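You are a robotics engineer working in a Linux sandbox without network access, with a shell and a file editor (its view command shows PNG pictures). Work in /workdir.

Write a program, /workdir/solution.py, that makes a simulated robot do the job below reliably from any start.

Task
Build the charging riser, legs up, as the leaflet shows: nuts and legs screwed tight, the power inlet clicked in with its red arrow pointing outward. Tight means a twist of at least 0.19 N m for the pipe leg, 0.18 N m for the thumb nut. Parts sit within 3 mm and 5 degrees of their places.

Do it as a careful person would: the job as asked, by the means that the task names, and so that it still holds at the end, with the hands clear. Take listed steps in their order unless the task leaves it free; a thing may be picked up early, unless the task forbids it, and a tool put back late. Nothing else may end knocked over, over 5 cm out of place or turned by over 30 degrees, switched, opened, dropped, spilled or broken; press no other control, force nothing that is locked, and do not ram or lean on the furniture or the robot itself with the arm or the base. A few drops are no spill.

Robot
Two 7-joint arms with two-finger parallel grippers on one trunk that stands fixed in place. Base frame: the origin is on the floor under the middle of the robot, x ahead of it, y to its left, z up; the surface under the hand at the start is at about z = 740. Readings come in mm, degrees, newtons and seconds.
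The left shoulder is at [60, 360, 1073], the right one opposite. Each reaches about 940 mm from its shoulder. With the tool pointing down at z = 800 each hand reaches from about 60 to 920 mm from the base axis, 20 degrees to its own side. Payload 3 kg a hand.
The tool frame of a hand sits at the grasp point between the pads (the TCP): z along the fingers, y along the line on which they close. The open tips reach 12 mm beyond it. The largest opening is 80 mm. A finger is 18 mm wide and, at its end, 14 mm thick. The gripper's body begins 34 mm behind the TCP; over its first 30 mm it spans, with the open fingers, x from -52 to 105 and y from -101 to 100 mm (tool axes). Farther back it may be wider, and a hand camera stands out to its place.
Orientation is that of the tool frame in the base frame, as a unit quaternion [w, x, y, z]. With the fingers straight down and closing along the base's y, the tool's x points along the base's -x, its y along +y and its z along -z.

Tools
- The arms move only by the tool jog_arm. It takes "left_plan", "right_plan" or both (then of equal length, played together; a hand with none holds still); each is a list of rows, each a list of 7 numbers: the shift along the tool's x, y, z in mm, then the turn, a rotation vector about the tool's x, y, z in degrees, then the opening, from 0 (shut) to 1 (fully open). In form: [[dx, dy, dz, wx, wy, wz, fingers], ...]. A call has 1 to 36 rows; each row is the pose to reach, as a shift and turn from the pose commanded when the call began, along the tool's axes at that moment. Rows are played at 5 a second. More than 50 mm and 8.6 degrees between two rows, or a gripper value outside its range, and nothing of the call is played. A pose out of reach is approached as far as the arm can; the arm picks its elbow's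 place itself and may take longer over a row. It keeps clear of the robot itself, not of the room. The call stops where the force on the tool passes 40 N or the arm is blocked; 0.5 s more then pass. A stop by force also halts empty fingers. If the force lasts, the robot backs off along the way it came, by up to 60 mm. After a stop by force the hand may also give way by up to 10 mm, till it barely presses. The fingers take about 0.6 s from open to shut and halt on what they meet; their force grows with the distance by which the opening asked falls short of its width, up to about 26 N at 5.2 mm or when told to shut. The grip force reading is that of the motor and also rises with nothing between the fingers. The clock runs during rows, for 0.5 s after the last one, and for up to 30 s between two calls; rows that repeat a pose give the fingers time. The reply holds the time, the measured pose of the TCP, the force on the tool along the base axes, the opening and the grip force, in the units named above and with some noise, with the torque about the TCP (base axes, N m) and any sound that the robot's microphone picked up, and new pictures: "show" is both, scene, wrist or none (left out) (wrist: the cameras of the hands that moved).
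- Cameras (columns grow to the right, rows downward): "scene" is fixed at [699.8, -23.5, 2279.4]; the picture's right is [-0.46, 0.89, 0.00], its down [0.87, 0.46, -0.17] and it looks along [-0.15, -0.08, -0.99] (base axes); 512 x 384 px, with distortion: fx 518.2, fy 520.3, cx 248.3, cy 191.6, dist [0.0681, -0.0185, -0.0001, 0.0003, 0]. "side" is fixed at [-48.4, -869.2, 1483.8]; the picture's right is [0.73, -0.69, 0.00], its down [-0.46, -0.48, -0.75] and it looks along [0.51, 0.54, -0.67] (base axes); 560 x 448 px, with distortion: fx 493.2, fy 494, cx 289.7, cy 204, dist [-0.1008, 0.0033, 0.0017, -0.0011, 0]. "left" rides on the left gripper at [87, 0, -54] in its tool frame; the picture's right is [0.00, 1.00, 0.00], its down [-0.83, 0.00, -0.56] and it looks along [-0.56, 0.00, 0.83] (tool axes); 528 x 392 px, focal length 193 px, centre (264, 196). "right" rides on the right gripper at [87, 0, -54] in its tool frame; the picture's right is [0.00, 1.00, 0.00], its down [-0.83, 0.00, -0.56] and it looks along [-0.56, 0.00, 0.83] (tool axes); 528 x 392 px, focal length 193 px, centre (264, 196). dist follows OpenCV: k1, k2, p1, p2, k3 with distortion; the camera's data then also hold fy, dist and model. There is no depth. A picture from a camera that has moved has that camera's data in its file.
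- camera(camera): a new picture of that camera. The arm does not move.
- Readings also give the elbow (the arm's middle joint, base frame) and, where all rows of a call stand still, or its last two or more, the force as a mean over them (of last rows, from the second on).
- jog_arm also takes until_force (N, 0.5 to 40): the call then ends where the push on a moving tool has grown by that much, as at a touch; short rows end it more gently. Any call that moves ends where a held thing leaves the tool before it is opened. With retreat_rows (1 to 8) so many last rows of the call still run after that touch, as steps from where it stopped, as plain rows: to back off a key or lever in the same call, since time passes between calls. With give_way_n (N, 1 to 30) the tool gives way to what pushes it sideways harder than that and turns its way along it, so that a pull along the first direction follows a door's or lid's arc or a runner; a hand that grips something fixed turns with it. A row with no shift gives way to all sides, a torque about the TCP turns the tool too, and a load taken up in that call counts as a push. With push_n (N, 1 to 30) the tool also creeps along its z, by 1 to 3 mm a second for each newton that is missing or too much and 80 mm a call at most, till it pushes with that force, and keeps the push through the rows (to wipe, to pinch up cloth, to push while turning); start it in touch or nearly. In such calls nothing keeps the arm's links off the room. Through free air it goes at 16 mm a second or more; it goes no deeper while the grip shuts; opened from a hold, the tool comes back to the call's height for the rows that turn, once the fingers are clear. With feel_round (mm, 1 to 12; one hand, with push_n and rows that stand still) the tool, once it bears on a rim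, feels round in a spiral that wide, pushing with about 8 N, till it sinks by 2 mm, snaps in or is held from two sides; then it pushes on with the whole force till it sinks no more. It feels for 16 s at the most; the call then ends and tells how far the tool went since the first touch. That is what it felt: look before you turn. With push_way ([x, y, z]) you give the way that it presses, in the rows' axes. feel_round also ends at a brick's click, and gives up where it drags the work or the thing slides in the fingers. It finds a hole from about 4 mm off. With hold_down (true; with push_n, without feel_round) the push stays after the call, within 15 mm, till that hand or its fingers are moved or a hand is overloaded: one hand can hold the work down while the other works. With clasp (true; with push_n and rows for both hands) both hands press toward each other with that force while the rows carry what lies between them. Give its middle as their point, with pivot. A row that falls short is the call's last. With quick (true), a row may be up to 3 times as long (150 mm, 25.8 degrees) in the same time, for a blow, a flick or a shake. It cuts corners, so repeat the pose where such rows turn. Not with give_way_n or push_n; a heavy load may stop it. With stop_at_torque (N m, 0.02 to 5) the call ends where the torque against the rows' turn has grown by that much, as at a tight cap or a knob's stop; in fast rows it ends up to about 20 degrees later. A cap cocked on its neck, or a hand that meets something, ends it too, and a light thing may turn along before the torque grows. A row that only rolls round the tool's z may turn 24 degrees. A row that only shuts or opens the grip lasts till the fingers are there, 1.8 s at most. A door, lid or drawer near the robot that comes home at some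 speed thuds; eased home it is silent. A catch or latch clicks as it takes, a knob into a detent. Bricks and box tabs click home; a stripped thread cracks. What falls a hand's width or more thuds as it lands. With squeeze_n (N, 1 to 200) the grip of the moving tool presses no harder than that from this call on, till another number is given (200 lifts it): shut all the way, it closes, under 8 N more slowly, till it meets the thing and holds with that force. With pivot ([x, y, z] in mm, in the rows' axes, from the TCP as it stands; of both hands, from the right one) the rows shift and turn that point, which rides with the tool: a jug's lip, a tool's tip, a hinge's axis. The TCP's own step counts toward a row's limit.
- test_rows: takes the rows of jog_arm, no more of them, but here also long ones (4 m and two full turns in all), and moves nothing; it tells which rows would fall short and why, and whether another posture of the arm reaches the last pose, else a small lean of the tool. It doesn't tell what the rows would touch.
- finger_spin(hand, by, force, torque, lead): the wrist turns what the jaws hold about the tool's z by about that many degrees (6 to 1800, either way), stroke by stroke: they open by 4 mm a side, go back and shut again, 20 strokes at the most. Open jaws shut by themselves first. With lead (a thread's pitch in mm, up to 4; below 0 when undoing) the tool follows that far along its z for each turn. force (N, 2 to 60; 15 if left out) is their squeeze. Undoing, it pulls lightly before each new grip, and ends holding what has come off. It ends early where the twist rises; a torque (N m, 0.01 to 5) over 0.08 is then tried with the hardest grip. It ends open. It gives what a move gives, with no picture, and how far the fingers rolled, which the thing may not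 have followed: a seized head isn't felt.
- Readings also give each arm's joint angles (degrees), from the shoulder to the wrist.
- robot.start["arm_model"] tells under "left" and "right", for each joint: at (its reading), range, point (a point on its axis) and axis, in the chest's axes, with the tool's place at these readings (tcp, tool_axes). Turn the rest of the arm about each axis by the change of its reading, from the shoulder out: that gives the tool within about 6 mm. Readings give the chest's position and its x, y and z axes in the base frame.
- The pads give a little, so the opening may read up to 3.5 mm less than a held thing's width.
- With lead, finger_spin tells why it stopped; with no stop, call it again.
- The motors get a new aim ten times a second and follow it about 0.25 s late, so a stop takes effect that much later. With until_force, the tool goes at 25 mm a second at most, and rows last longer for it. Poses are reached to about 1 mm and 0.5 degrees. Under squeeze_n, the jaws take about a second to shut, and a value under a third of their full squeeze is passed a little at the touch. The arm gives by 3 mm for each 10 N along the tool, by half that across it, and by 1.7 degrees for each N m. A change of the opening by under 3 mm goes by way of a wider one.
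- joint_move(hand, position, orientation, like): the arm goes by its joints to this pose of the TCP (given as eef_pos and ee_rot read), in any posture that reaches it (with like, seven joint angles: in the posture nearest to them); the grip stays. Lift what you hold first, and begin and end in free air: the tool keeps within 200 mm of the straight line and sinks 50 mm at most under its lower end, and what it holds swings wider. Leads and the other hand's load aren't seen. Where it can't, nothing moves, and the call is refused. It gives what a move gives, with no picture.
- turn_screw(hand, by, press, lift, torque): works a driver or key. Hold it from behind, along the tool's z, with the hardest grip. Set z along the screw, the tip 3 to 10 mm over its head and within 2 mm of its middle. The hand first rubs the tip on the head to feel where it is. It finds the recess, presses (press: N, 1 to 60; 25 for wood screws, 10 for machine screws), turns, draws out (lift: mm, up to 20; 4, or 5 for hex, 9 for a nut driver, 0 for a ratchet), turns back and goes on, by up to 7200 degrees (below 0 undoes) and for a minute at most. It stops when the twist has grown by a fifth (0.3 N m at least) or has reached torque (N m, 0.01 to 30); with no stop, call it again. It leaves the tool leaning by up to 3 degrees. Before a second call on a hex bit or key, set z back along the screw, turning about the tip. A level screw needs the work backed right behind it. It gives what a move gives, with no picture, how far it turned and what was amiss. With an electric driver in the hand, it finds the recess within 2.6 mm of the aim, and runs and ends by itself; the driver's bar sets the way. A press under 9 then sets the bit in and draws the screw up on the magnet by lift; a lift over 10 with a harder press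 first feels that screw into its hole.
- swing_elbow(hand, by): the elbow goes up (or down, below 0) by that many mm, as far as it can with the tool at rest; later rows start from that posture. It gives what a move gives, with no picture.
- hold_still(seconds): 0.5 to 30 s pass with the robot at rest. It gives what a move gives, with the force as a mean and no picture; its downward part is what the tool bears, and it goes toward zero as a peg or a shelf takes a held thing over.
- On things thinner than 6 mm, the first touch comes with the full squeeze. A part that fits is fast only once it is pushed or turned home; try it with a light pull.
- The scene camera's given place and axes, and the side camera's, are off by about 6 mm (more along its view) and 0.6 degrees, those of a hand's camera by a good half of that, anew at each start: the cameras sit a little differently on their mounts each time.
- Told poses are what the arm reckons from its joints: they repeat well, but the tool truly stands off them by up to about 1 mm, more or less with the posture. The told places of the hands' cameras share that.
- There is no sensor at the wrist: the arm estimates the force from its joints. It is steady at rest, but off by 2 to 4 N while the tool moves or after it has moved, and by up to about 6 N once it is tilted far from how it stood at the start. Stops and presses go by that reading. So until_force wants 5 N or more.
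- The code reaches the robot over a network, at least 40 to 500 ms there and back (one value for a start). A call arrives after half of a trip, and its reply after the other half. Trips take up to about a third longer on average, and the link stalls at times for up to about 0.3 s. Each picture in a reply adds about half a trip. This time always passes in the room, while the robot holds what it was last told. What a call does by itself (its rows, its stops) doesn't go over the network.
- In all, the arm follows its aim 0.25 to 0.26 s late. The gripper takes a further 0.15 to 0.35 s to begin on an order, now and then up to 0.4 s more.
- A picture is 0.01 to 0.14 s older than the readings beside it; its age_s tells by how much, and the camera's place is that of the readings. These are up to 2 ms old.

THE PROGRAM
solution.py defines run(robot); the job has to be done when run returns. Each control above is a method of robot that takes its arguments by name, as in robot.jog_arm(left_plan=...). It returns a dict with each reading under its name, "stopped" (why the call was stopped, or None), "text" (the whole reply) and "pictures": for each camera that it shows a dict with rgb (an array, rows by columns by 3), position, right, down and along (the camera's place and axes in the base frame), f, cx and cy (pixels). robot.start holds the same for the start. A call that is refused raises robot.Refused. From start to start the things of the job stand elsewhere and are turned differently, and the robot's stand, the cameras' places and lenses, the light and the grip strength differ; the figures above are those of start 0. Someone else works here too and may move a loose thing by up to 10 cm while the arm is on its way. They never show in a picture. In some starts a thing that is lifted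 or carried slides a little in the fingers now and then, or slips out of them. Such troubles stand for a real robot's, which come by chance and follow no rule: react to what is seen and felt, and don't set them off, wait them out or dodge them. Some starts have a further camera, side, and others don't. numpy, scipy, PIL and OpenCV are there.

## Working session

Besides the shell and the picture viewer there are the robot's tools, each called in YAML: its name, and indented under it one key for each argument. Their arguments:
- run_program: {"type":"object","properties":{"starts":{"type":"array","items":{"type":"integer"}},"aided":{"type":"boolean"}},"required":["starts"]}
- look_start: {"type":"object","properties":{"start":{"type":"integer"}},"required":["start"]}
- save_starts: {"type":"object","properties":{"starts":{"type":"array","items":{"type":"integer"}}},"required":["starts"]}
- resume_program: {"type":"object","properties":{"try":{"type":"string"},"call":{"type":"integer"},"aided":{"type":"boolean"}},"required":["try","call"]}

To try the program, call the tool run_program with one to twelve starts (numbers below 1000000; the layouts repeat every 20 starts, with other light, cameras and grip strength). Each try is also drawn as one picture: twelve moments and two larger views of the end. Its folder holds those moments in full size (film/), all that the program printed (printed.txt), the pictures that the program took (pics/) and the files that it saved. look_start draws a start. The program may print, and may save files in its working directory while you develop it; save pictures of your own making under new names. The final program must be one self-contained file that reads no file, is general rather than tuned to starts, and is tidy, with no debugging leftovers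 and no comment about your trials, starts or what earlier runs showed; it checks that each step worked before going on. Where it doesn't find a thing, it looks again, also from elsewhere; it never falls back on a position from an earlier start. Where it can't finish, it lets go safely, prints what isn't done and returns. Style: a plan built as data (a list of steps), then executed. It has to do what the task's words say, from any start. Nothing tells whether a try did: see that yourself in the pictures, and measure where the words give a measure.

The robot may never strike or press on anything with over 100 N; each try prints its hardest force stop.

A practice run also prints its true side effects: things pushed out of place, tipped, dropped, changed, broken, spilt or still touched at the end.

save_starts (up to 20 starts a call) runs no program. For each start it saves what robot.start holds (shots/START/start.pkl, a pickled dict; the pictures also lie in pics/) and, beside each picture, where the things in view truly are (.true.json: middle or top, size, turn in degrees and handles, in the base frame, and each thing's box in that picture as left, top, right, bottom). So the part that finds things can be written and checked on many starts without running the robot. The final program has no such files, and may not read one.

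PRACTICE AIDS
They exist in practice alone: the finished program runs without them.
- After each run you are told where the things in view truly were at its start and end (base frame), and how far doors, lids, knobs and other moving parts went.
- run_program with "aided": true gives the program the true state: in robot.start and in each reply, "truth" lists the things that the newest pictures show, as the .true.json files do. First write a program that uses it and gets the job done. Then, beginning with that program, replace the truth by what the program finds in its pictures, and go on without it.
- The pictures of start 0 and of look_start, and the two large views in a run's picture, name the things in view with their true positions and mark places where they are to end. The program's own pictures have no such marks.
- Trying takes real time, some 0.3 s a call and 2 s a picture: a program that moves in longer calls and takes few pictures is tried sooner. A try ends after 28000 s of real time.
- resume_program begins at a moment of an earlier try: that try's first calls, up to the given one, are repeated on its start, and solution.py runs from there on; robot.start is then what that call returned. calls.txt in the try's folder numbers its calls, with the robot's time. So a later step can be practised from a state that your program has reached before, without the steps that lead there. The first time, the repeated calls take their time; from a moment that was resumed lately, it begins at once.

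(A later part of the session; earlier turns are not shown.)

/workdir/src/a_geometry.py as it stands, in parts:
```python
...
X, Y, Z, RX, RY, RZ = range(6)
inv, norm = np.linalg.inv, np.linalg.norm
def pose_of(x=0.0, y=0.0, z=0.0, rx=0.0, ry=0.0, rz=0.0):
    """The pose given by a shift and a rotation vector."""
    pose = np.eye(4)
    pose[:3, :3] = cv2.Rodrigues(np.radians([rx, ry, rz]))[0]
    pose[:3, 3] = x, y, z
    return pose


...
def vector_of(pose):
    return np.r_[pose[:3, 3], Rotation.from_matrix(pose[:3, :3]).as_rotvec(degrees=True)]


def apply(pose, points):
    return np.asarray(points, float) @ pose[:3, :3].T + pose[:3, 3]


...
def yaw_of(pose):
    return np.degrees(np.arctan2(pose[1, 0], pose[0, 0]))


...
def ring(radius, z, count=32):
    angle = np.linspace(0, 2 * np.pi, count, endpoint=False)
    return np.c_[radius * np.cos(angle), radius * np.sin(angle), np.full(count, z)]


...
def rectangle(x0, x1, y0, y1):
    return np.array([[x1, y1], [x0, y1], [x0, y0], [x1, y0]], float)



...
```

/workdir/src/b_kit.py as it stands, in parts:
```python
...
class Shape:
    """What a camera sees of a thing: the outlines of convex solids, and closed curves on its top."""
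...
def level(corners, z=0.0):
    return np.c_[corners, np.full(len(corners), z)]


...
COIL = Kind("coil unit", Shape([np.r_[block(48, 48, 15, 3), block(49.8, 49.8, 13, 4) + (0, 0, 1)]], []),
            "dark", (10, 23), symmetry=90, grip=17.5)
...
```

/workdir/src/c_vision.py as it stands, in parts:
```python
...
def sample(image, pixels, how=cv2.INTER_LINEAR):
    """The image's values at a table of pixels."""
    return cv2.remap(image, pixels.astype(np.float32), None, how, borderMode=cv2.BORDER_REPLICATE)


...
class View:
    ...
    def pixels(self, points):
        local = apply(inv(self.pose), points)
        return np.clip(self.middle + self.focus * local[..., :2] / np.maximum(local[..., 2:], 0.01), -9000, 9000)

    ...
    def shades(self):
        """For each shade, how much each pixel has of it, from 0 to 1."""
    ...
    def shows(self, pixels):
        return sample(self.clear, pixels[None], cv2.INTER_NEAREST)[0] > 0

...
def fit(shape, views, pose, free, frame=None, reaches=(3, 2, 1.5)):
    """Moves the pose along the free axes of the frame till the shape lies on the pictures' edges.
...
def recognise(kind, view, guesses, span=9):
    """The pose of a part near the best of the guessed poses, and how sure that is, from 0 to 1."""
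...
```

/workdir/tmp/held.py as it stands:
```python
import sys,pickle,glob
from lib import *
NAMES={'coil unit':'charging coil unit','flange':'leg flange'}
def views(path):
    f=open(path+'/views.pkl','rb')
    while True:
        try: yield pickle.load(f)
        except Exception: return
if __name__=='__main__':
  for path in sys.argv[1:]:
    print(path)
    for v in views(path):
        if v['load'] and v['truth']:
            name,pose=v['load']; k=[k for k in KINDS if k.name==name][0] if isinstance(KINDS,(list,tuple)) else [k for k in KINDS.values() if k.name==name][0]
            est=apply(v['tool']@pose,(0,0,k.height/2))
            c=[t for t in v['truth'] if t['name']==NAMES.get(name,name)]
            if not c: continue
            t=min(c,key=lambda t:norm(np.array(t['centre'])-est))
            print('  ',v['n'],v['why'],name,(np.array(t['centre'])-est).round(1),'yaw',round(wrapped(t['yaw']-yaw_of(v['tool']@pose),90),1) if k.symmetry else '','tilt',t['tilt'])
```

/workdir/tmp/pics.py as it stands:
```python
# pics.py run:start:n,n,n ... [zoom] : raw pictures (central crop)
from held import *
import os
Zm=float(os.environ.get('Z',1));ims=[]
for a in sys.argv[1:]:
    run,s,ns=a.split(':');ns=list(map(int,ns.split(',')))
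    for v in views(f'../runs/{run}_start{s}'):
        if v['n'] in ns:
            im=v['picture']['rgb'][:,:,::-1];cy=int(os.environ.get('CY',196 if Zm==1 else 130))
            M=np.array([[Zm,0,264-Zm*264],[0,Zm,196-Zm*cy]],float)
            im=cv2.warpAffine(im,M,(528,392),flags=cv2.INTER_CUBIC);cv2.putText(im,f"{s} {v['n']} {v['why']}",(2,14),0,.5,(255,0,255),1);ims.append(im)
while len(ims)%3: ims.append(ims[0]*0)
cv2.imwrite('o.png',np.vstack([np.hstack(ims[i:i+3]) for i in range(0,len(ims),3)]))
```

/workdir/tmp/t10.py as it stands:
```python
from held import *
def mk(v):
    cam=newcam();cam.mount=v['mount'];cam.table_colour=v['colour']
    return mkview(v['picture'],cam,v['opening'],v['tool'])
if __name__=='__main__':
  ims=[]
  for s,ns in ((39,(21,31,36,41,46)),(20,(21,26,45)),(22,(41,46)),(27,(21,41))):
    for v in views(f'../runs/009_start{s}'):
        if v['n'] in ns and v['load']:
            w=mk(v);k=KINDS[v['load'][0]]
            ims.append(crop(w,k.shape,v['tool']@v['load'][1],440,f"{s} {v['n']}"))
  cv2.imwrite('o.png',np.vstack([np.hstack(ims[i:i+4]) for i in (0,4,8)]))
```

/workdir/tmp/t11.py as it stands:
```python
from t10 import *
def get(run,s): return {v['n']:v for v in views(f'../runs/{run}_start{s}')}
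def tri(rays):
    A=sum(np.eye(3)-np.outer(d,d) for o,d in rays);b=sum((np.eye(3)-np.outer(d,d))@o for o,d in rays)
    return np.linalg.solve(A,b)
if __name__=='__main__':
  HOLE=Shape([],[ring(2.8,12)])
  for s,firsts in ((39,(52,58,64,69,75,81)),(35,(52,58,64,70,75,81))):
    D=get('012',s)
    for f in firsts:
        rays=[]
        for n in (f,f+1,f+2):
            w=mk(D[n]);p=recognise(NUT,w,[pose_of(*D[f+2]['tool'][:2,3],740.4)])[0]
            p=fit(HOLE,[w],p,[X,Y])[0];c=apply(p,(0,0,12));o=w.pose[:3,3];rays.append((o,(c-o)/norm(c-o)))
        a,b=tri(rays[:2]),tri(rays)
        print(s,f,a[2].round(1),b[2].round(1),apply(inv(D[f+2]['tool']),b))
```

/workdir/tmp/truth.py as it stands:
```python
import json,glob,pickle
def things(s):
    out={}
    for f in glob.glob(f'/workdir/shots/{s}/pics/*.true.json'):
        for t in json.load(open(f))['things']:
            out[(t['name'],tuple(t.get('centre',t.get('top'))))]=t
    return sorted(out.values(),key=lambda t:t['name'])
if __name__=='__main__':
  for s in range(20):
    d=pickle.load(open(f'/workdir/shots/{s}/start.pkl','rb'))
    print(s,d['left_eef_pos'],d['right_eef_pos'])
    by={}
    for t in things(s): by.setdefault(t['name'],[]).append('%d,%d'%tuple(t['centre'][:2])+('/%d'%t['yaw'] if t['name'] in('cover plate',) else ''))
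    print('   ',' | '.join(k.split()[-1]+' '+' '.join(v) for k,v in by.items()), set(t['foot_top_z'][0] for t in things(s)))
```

View /workdir/tmp/o.png

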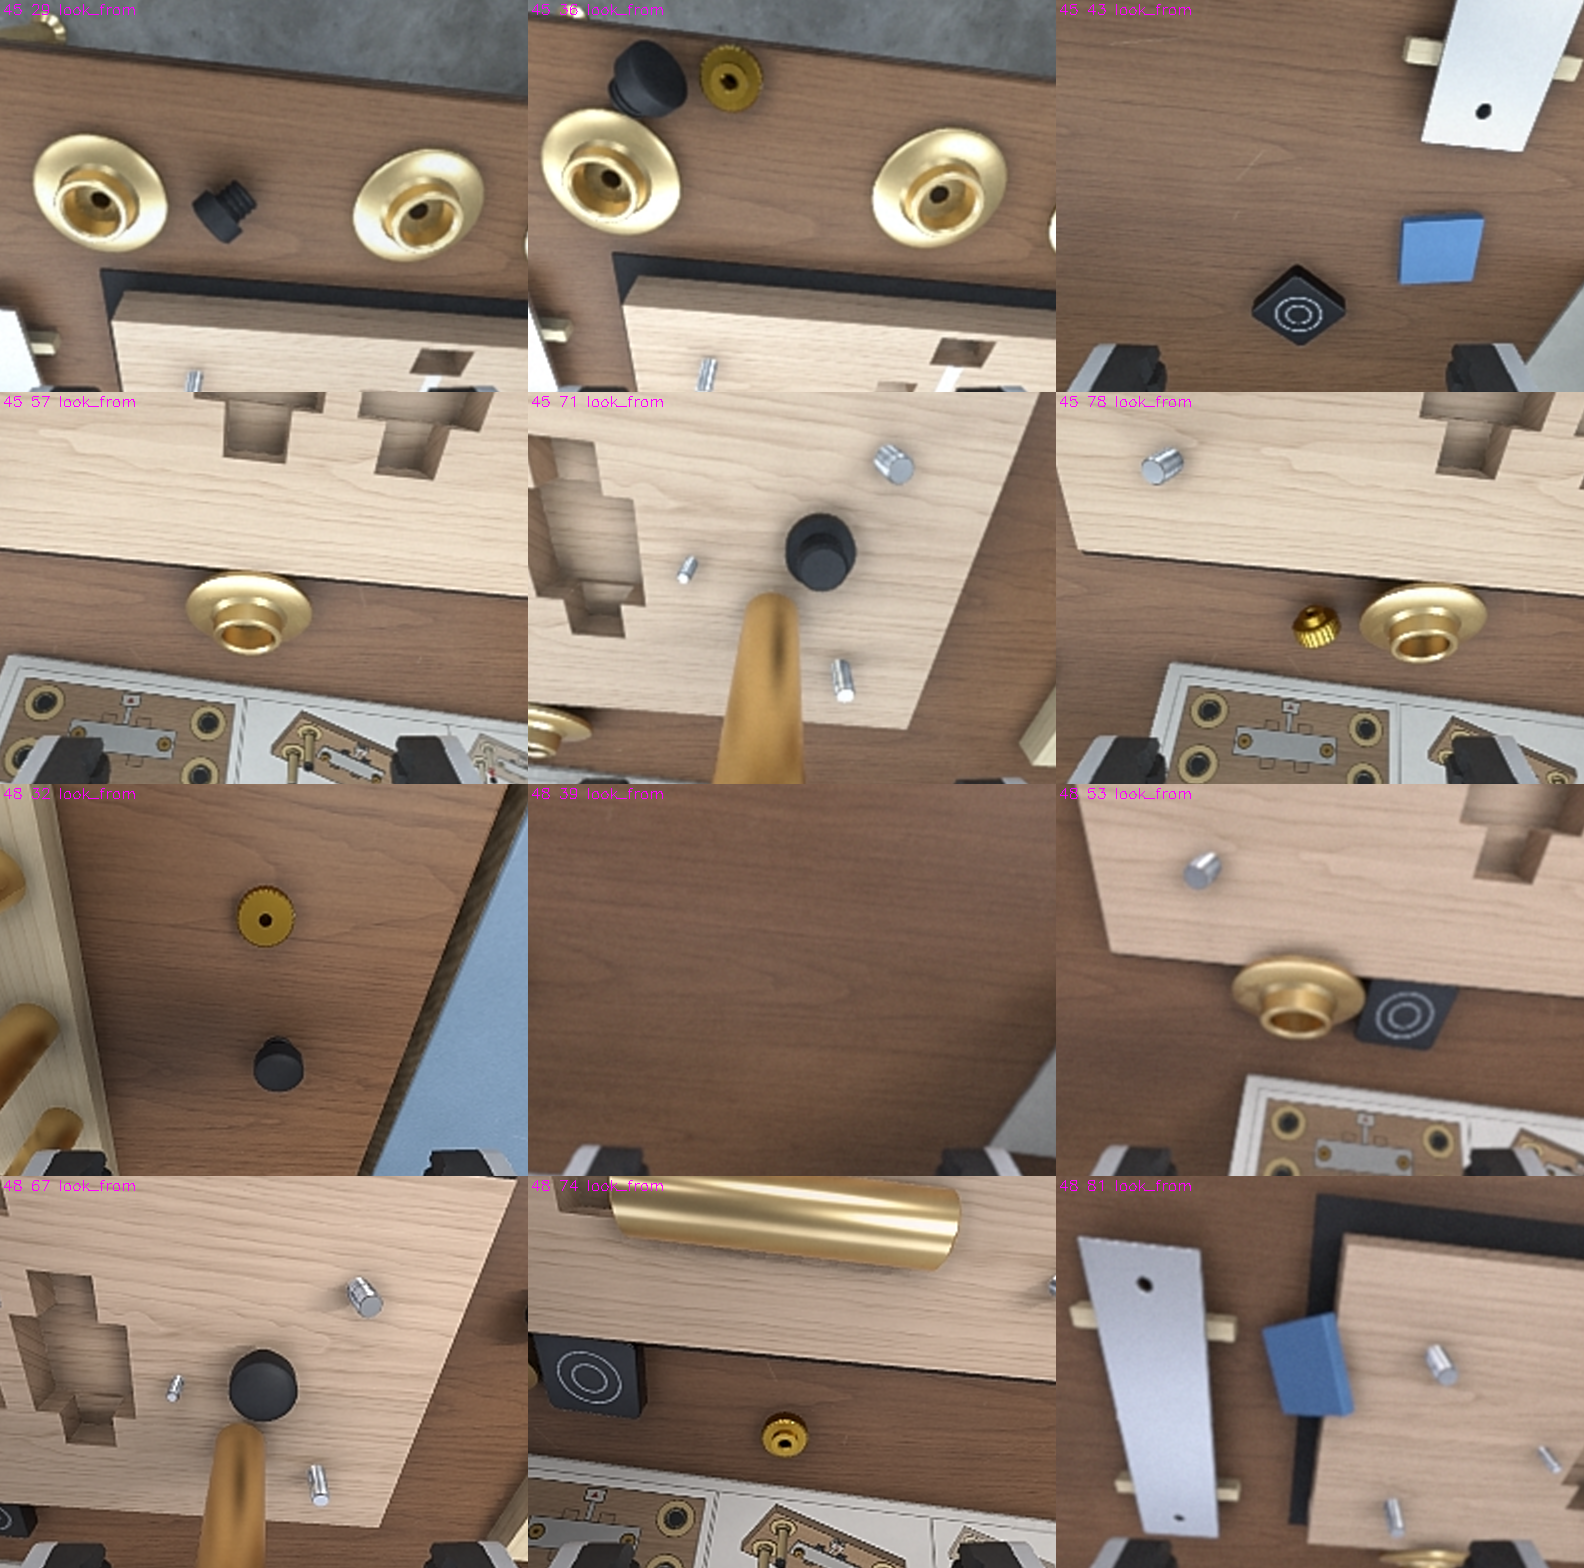

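```bash
cd /workdir && tail -3 runs/010_start20/printed.txt | cut -c1-900; cat runs/013_start*/trace.txt | awk '/ jog /{split($0,a," j "); split(a[2],j," "); for(i=1;i<8;i++){if(!(i in lo)||j[i]<lo[i])lo[i]=j[i]; if(!(i in hi)||j[i]>hi[i])hi[i]=j[i]}} END{for(i=1;i<8;i++)printf "j%d %d..%d  ",i,lo[i],hi[i]; print ""}'; cat tmp/t9.py; cd tmp; Z=4 CY=200 python pics.py 018:42:73,108,109 018:45:79,22,23
```

```text
{'stopped': None, 'text': 'right hand would fall short: row 2, 3 (row 2: joint 4 at its end (1 is at the shoulder); short by 185.0 mm and 0.0 degrees; no clear posture reaches the last pose from here)', 'right hand would fall short': 'row 2, 3 (row 2: joint 4 at its end (1 is at the shoulder); short by 185.0 mm and 0.0 degrees; no clear posture reaches the last pose from here)', 'truth': [{'name': 'leg flange', 'centre': [374.0, 35.0, 750.0], 'size': [72.0, 72.0, 20.0], 'yaw': -93.0, 'tilt': 0, 'foot_top_z': [740.0, 760.0]}, {'name': 'foot glide', 'centre': [388.0, 147.0, 754.0], 'size': [30.0, 30.0, 28.0], 'yaw': 138.0, 'tilt': 0, 'foot_top_z': [740.0, 768.0]}, {'name': 'leg flange', 'centre': [372.0, -72.0, 750.0], 'size': [72.0, 72.0, 20.0], 'yaw': -102.0, 'tilt': 0, 'foot_top_z': [740.0, 760.0]}, {'name': 'foot glide', 'centre': [360.0, 218.0, 754.0], 'size': [30.0, 30.0, 28.0], 'yaw
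j1 -150..164  j2 -78..76  j3 -138..164  j4 39..167  j5 -104..103  j6 0..93  j7 -188..95  
from t3 import *
from truth import things
from collections import Counter
for s in map(int,sys.argv[1:]):
    o=load8(s);V=o['left'][1]+o['right'][1];t=time.time()
    b=Bench(o['right'][0]);b.find_fixtures(V)
    for v in V: b.notice(v)
    print(s,'%.1fs'%(time.time()-t),{k:[round(float(p.score),2) for p in b.loose if p.kind.name==k] for k in KINDS})
    class R: start=pickle.load(open(f'../shots/{s-20}/start.pkl','rb'))
    A=Assembler(R);A.bench=b;out=[];t=time.time()
    print([(vector_of(inv(b.board)@p.pose)[:2].round(),p.pose[:2,3].round()) for p in b.loose if p.kind is NUT])
    for st in PLAN:
        if not any(p.kind is st.kind for p in b.loose): out.append('NONE');continue
        g=A.choose_grasp(st);A.arm=g.arm;b.loose.remove(g.part);b.fitted.append(Part(st.kind,b.seat(st)))
        out.append('%s%s%s:%d'%(g.arm.side[0],'' if g.direct else '*','L%d'%(180.5-tilt_of(g.tool)) if tilt_of(g.tool)<175 else '',g.cost))
    print('    ',*out,'%.1fs'%(time.time()-t),len(b.free_spots(NUT)))
```

```bash
cd /workdir/tmp && cat > around.py <<'E'
# around.py run:start:n:x,y,z[:half] ... crops round a world point
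from t10 import *
ims=[];cache={}
for a in sys.argv[1:]:
    run,s,n,p,*h=a.split(':');h=float(h[0]) if h else 35
    D=cache.get((run,s)) or cache.setdefault((run,s),{v['n']:v for v in views(f'../runs/{run}_start{s}')})
    for n in map(int,n.split(',')):
        w=mk(D[n]);P=np.array(eval(p),float);c=w.pixels(P);k=150/(h*w.focus/(inv(w.pose)@np.r_[P,1])[2])
        im=cv2.warpAffine(w.raw,np.array([[k,0,150-k*c[0]],[0,k,150-k*c[1]]]),(300,300),flags=cv2.INTER_CUBIC)[:,:,::-1].copy()
        cv2.putText(im,f"{s} {n}",(2,14),0,.5,(255,0,255),1);ims.append(im)
while len(ims)%6: ims.append(ims[0]*0)
cv2.imwrite('o.png',np.vstack([np.hstack(ims[i:i+6]) for i in range(0,len(ims),6)]))
E
python around.py 018:42:72,73,74:715,82,748:30 018:42:107,108,109:697,47,755:75 018:45:78,79,80:712,-128,754:30 018:45:102,103,104:752,60,755:75
```

```text
(no output)
```

View /workdir/tmp/o.png

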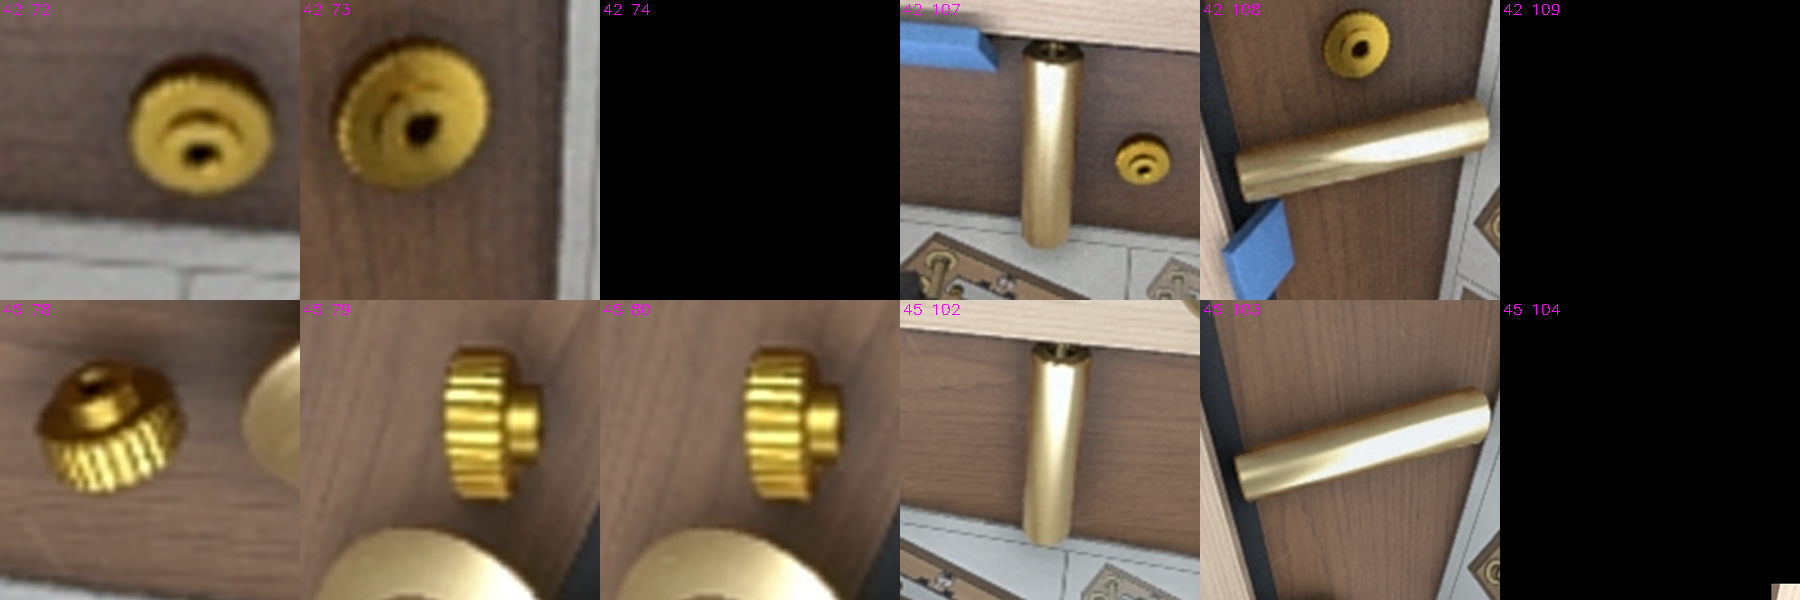

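```bash
cd /workdir/tmp && python - <<'E'
from t11 import *
rows=[]
for s,items in ((42,((106,'gold'),(107,'gold'),(21,'gold'),(99,'dark'))),(45,((101,'gold'),(28,'dark'))),(48,((73,'gold'),(45,'dark'),(38,'white')))):
    D=get('018',s)
    for n,sh in items:
        w=mk(D[n]);im=w.raw[:,:,::-1].astype(float);m=(w.shades[sh]*w.clear)[...,None]*.8
        rows.append(np.uint8(im*(1-m)+m*np.array([255,0,255])))
cv2.imwrite('o.png',np.vstack([np.hstack(rows[i:i+3]) for i in (0,3,6)]))
E
```

```text
(no output)
```

View /workdir/tmp/o.png

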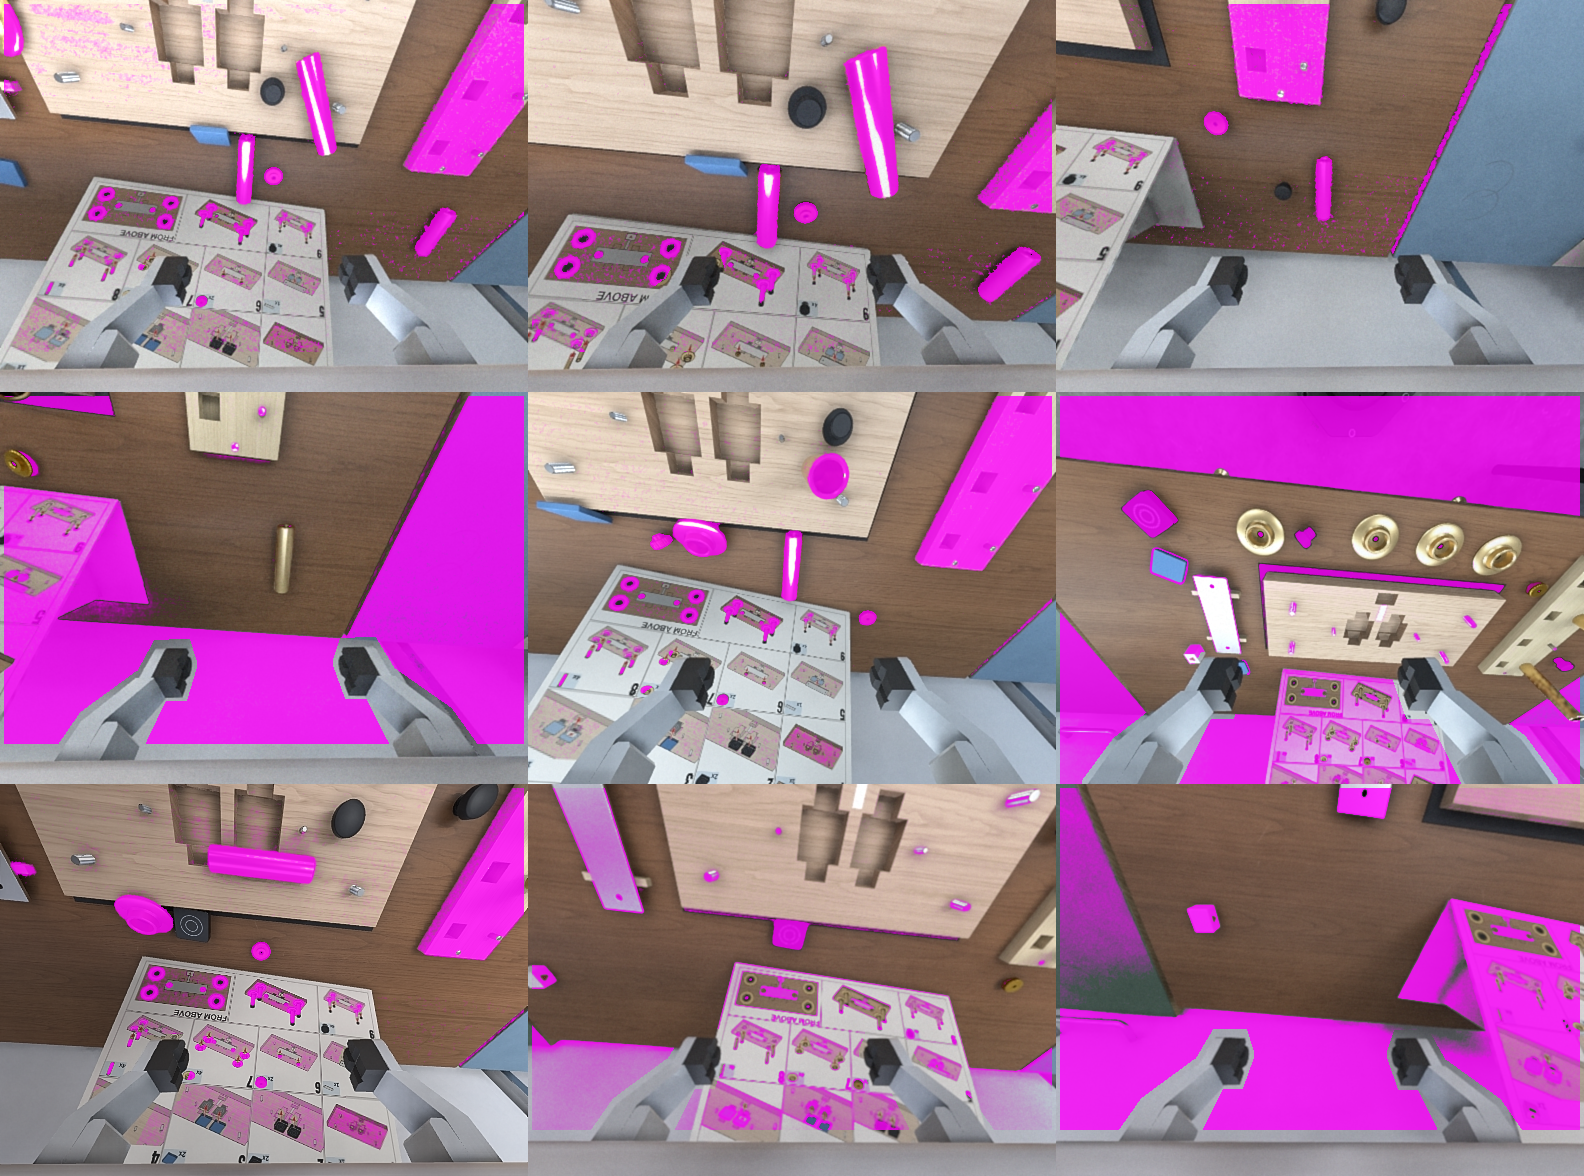

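```bash
cd /workdir/tmp && cp -r ../src ../src_bak1 && python - <<'E'
from t11 import *
# coil ring radii, rack size, mat size
D=get('013',33)
for n in (19,20,25,26):
    v=D[n];w=mk(v)
    p,sc=recognise(COIL,w,[pose_of(*v['tool'][:2,3],740.6,rz=yaw_of(v['tool']))])
    if sc<.3: continue
    rs=np.arange(3,22,.25);pr=np.array([sample(w.lab[...,0],w.pixels(apply(p,ring(r,15,48)))[None])[0][w.shows(w.pixels(apply(p,ring(r,15,48))))].mean() for r in rs])
    print(n,v['why'],round(sc,2),[(rs[i],round(float(pr[i]-pr.min()))) for i in range(1,len(rs)-1) if pr[i]>max(pr[i-1],pr[i+1]) and pr[i]-pr.min()>4])
for s,b in ((33,(626,-32)),(24,(576,-32))):
    D=get('013',s);board=pose_of(*b,770.4,rz=-6);ws=[]
    for n in (6,7,8,9): ws.append(mk(D[n]))
    rack=board@pose_of(-21,366,-10)
    for L,Wd in ((160,55),(158,55),(156,55),(160,53),(158,54),(162,56)):
        p,a=fit(Shape([],[level(rectangle(-L,L,-Wd,Wd))],bright_inside=True),ws,rack,[X,Y,RZ]);print(s,L,Wd,vector_of(inv(board)@p)[[0,1,5]],round(a,2))
    w=mk(D[8+6]) ;w=ws[0]
    print([ (x,round(float(sample(w.shades['dark'],w.pixels(apply(board,[(-x,y,-26) for y in range(60,160,10)]))[None]).mean()),1)) for x in range(100,122,2)])
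E
```

```text
19 look_at 0.82 [(np.float64(8.25), 29), (np.float64(15.5), 28)]
20 pick_up 0.36 [(np.float64(8.25), 32), (np.float64(15.5), 32)]
33 160 55 [-22.89 367.67   0.05] 0.57
33 158 55 [-23.78 367.62   0.06] 0.59
33 156 55 [-19.14 367.68   0.04] 0.59
33 160 53 [-20.64 367.77  -0.02] 0.81
33 158 54 [-23.03 367.69  -0.01] 0.86
33 162 56 [-22.33 368.9    0.2 ] 0.21
[(100, 0.6), (102, 1.0), (104, 1.0), (106, 1.0), (108, 1.0), (110, 0.9), (112, 0.3), (114, 0.0), (116, 0.0), (118, 0.0), (120, 0.0)]
24 160 55 [-23.61 367.03  -0.14] 0.56
24 158 55 [-22.3  367.11  -0.14] 0.54
24 156 55 [-19.62 367.03  -0.15] 0.49
24 160 53 [-20.28 368.2   -0.08] 0.55
24 158 54 [-22.41 367.04  -0.02] 0.56
24 162 56 [-22.19 367.33  -0.07] 0.4
[(100, 0.9), (102, 1.0), (104, 1.0), (106, 1.0), (108, 1.0), (110, 0.9), (112, 0.7), (114, 0.1), (116, 0.0), (118, 0.0), (120, 0.0)]
```

```bash
cd /workdir; wc -l src/*.py; cat build.py; cat src/a_geometry.py src/b_kit.py
```

```text
  101 src/a_geometry.py
   90 src/b_kit.py
  237 src/c_vision.py
  198 src/d_arm.py
   27 src/dev.py
  141 src/e_bench.py
   22 src/exp2.py
   32 src/exp3.py
   22 src/exp4.py
   42 src/exp5.py
   23 src/exp6.py
   43 src/exp7.py
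   31 src/explib.py
  483 src/f_work.py
 1492 total
import sys,re
final='final' in sys.argv
parts=['a_geometry']+([] if final else ['dev'])+['b_kit','c_vision','d_arm','e_bench','f_work']+[a for a in sys.argv[1:] if a.startswith('exp')]
s=''.join(open(f'/workdir/src/{p}.py').read() for p in parts)
if final: s=''.join(l for l in s.splitlines(True) if '#DEV' not in l)
compile(s,'solution.py','exec')
open('/workdir/solution.py','w').write(s);print(len(s.splitlines()),'lines')
"""Builds the charging riser, legs up, in the order of its leaflet.

Everything is found with the hand cameras, which are first calibrated on the board.
Lengths are in mm and angles in degrees; poses are 4 x 4 matrices.
"""
import copy
import itertools
import re
from dataclasses import dataclass, field
from functools import cached_property

import cv2
import numpy as np
from scipy.optimize import least_squares
from scipy.spatial import ConvexHull
from scipy.spatial.transform import Rotation


class Trouble(Exception):
    """Something did not go as planned."""


class Stuck(Trouble):
    """Trouble that trying again will not mend."""


# ---------------------------------------------------------------- geometry

X, Y, Z, RX, RY, RZ = range(6)
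inv, norm = np.linalg.inv, np.linalg.norm


def pose_of(x=0.0, y=0.0, z=0.0, rx=0.0, ry=0.0, rz=0.0):
    """The pose given by a shift and a rotation vector."""
    pose = np.eye(4)
    pose[:3, :3] = cv2.Rodrigues(np.radians([rx, ry, rz]))[0]
    pose[:3, 3] = x, y, z
    return pose


def pose_from(position, axes):
    return pose_of(*position, *Rotation.from_matrix(np.transpose(axes)).as_rotvec(degrees=True))


def vector_of(pose):
    return np.r_[pose[:3, 3], Rotation.from_matrix(pose[:3, :3]).as_rotvec(degrees=True)]


def apply(pose, points):
    return np.asarray(points, float) @ pose[:3, :3].T + pose[:3, 3]


def raised(pose, height):
    return pose_of(z=height) @ pose


def yaw_of(pose):
    return np.degrees(np.arctan2(pose[1, 0], pose[0, 0]))


def tilt_of(pose):
    return np.degrees(np.arccos(np.clip(pose[2, 2], -1, 1)))


def wrapped(angle, period=360):
    return (angle + period / 2) % period - period / 2


def ring(radius, z, count=32):
    angle = np.linspace(0, 2 * np.pi, count, endpoint=False)
    return np.c_[radius * np.cos(angle), radius * np.sin(angle), np.full(count, z)]


def lathe(*profile):
    """The corners of a convex turned body, from (radius, z) pairs."""
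    return np.vstack([ring(radius, z) for radius, z in profile])


def block(length, width, height, radius):
    """The corners of a block with rounded upright edges that stands on the origin."""
    middles = itertools.product(*[(radius - side / 2, side / 2 - radius) for side in (length, width)], (0, height))
    return np.vstack([ring(radius, 0, 12) + middle for middle in middles])


def grid(*axes):
    return np.stack(np.meshgrid(*axes, indexing="ij"), -1).reshape(-1, len(axes)).astype(float)


def rectangle(x0, x1, y0, y1):
    return np.array([[x1, y1], [x0, y1], [x0, y0], [x1, y0]], float)



def skin(solid, spacing):
    """Points all over the surface of a convex solid."""
    points = []
    for first, second, third in solid[ConvexHull(solid).simplices]:
        parts = grid(*[np.linspace(0, 1, int(2 * norm(end - first) / spacing) + 2) for end in (second, third)])
        points.append(first + parts[parts.sum(1) < 1.001] @ [second - first, third - first])
    points = np.vstack([solid, *points])
    return points[np.unique((points / spacing).round(), axis=0, return_index=True)[1]]


# ---------------------------------------------------------------- the kit

@dataclass(eq=False)
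class Shape:
    """What a camera sees of a thing: the outlines of convex solids, and closed curves on its top."""
    solids: list
    marks: list
    bright_inside: bool = False


@dataclass(eq=False)
class Kind:
    """A kind of part. Its frame sits in the middle of its underside."""
    name: str
    shape: Shape
    shade: str          # its colour beside the table's
    core: tuple         # height and radius of a level disc that shows this colour
    symmetry: int       # the turn after which it is the same again, 0 if it is round
    grip: float         # height of the grasp point
    waist: float = 0    # diameter there, if it is round

    def __post_init__(self):
        self.corners = np.vstack(self.shape.solids)
        self.radius, self.height = norm(self.corners[:, :2], axis=1).max(), self.corners[:, 2].max()
        self.skin = np.vstack([skin(solid, 6) for solid in self.shape.solids])


def level(corners, z=0.0):
    return np.c_[corners, np.full(len(corners), z)]


TABLE_HEIGHT = 740      # roughly; the board gives it exactly
BOARD_HEIGHT, RACK_HEIGHT, BATTEN_HEIGHT = 30, 20, 12
POCKET = np.array([(46.05, -13.6), (26, -13.6), (26, -26), (-26, -26), (-26, -13.6), (-46.05, -13.6)])
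BOARD = Shape([], [level(rectangle(-97, 97, -210, 210)), level(rectangle(-91.2, -65.7, -17.9, 17.9)[::-1]),
                   *[level(np.r_[POCKET, -POCKET] + (0, y)) for y in (-33, 33)]], bright_inside=True)
SMALL_STUDS = [(0, -82), (0, 82)]
BIG_STUDS = [(52, -160), (-52, -160), (52, 160), (-52, 160)]
BOARD_SOLIDS = [grid((-97, 97), (-210, 210), (-BOARD_HEIGHT, 0)),
                *[lathe((3, 0), (3, 17)) + (*stud, 0) for stud in SMALL_STUDS],
                *[lathe((5, 0), (5, 25)) + (*stud, 0) for stud in BIG_STUDS]]
RACK_OUTLINE = [rectangle(-160, 160, -55, 55)]
RACK_SOLIDS = [grid((-160, 160), (-55, 55), (-RACK_HEIGHT, 0))]
LEAFLET_OUTLINE = [rectangle(0, 20, -210, 210)]
LEAFLET_SOLIDS = [grid((0.56 * z, 192 - 0.16 * z), (-212, 212), (z, z + 10)) for z in range(0, 260, 10)]
BATTEN_SOLIDS = [grid((-47, 47), (y - 7, y + 7), (-BATTEN_HEIGHT, 0)) for y in (-50, 50)]

COIL = Kind("coil unit", Shape([np.r_[block(48, 48, 15, 3), block(49.8, 49.8, 13, 4) + (0, 0, 1)]], []),
            "dark", (10, 23), symmetry=90, grip=17.5)
FOAM = Kind("foam pad", Shape([np.r_[block(48, 48, 9, 1), block(49, 49, 8, 1) + (0, 0, 0.5)]], []),
            "blue", (6, 21), symmetry=90, grip=14.5)
INLET = Kind("power inlet", Shape([block(24, 34, 27, 1)], [level([(-6.5, 0), (5, -6), (5, 6)], 27)]),
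             "white", (15, 12), symmetry=360, grip=28.5)
PLATE = Kind("cover plate", Shape([block(54, 200, 5, 1)], [ring(3.8, 5) + (*stud, 0) for stud in SMALL_STUDS]),
             "white", (5, 26), symmetry=180, grip=11)
NUT = Kind("thumb nut", Shape([lathe((13.2, 3.7), (13.9, 14.3), (13.2, 15.2))], [ring(2.5, 15.2), ring(13.2, 15.2)]),
           "gold", (13, 12.5), symmetry=0, grip=15.5, waist=27.5)
FLANGE = Kind("flange", Shape([lathe((30, 0), (36, 2.7)), lathe((19, 8), (19, 18.5), (17.5, 20))], [ring(15.2, 19.2)]),
              "gold", (4, 33), symmetry=0, grip=21, waist=38)
LEG = Kind("pipe leg", Shape([lathe((13.35, 0), (13.35, 114.3), (12.7, 115))], [ring(10.3, 114.2)]),
           "bore", (114, 9), symmetry=0, grip=101, waist=26.7)
GLIDE = Kind("foot glide", Shape([lathe((8.5, 0), (9.7, 3), (9.7, 14)), lathe((14.75, 14), (14.75, 24.5), (8, 27.5))], []),
             "dark", (17, 13), symmetry=0, grip=26, waist=29.5)


@dataclass
class Step:
    """One part and how it goes into its seat. Heights count from the seat."""
    kind: Kind
    seat: tuple             # in the board's frame, whose x points away from the inlet's edge
    entry: float            # the height below which the part has to be in line
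    rest: float = 0         # the height down to which it slides freely
    push: float = 0         # the force that takes it home from there, in N
    pitch: float = 0        # or the pitch of the thread that does
    slots: bool = False     # the fingers have to go into the board's slots
    clicks: bool = False


PLAN = [
    *[Step(COIL, (0, y, -23), entry=23, slots=True) for y in (-33, 33)],
    *[Step(FOAM, (0, y, -8), entry=8, slots=True) for y in (-33, 33)],
    Step(INLET, (-78.45, 0, -13.2), entry=13.2, rest=4, push=16, clicks=True),
    Step(PLATE, (0, 0, 0.5), entry=16.5, rest=2),
    *[Step(NUT, (*stud, 5), entry=12.3, rest=6.5, pitch=1) for stud in SMALL_STUDS],
    *[Step(FLANGE, (*stud, 0), entry=25) for stud in BIG_STUDS],
    *[Step(LEG, (*stud, 5.5), entry=19.5, rest=5, pitch=1.5) for stud in BIG_STUDS],
    *[Step(GLIDE, (*stud, 106.5), entry=14, rest=12.5, push=20) for stud in BIG_STUDS],
]
```

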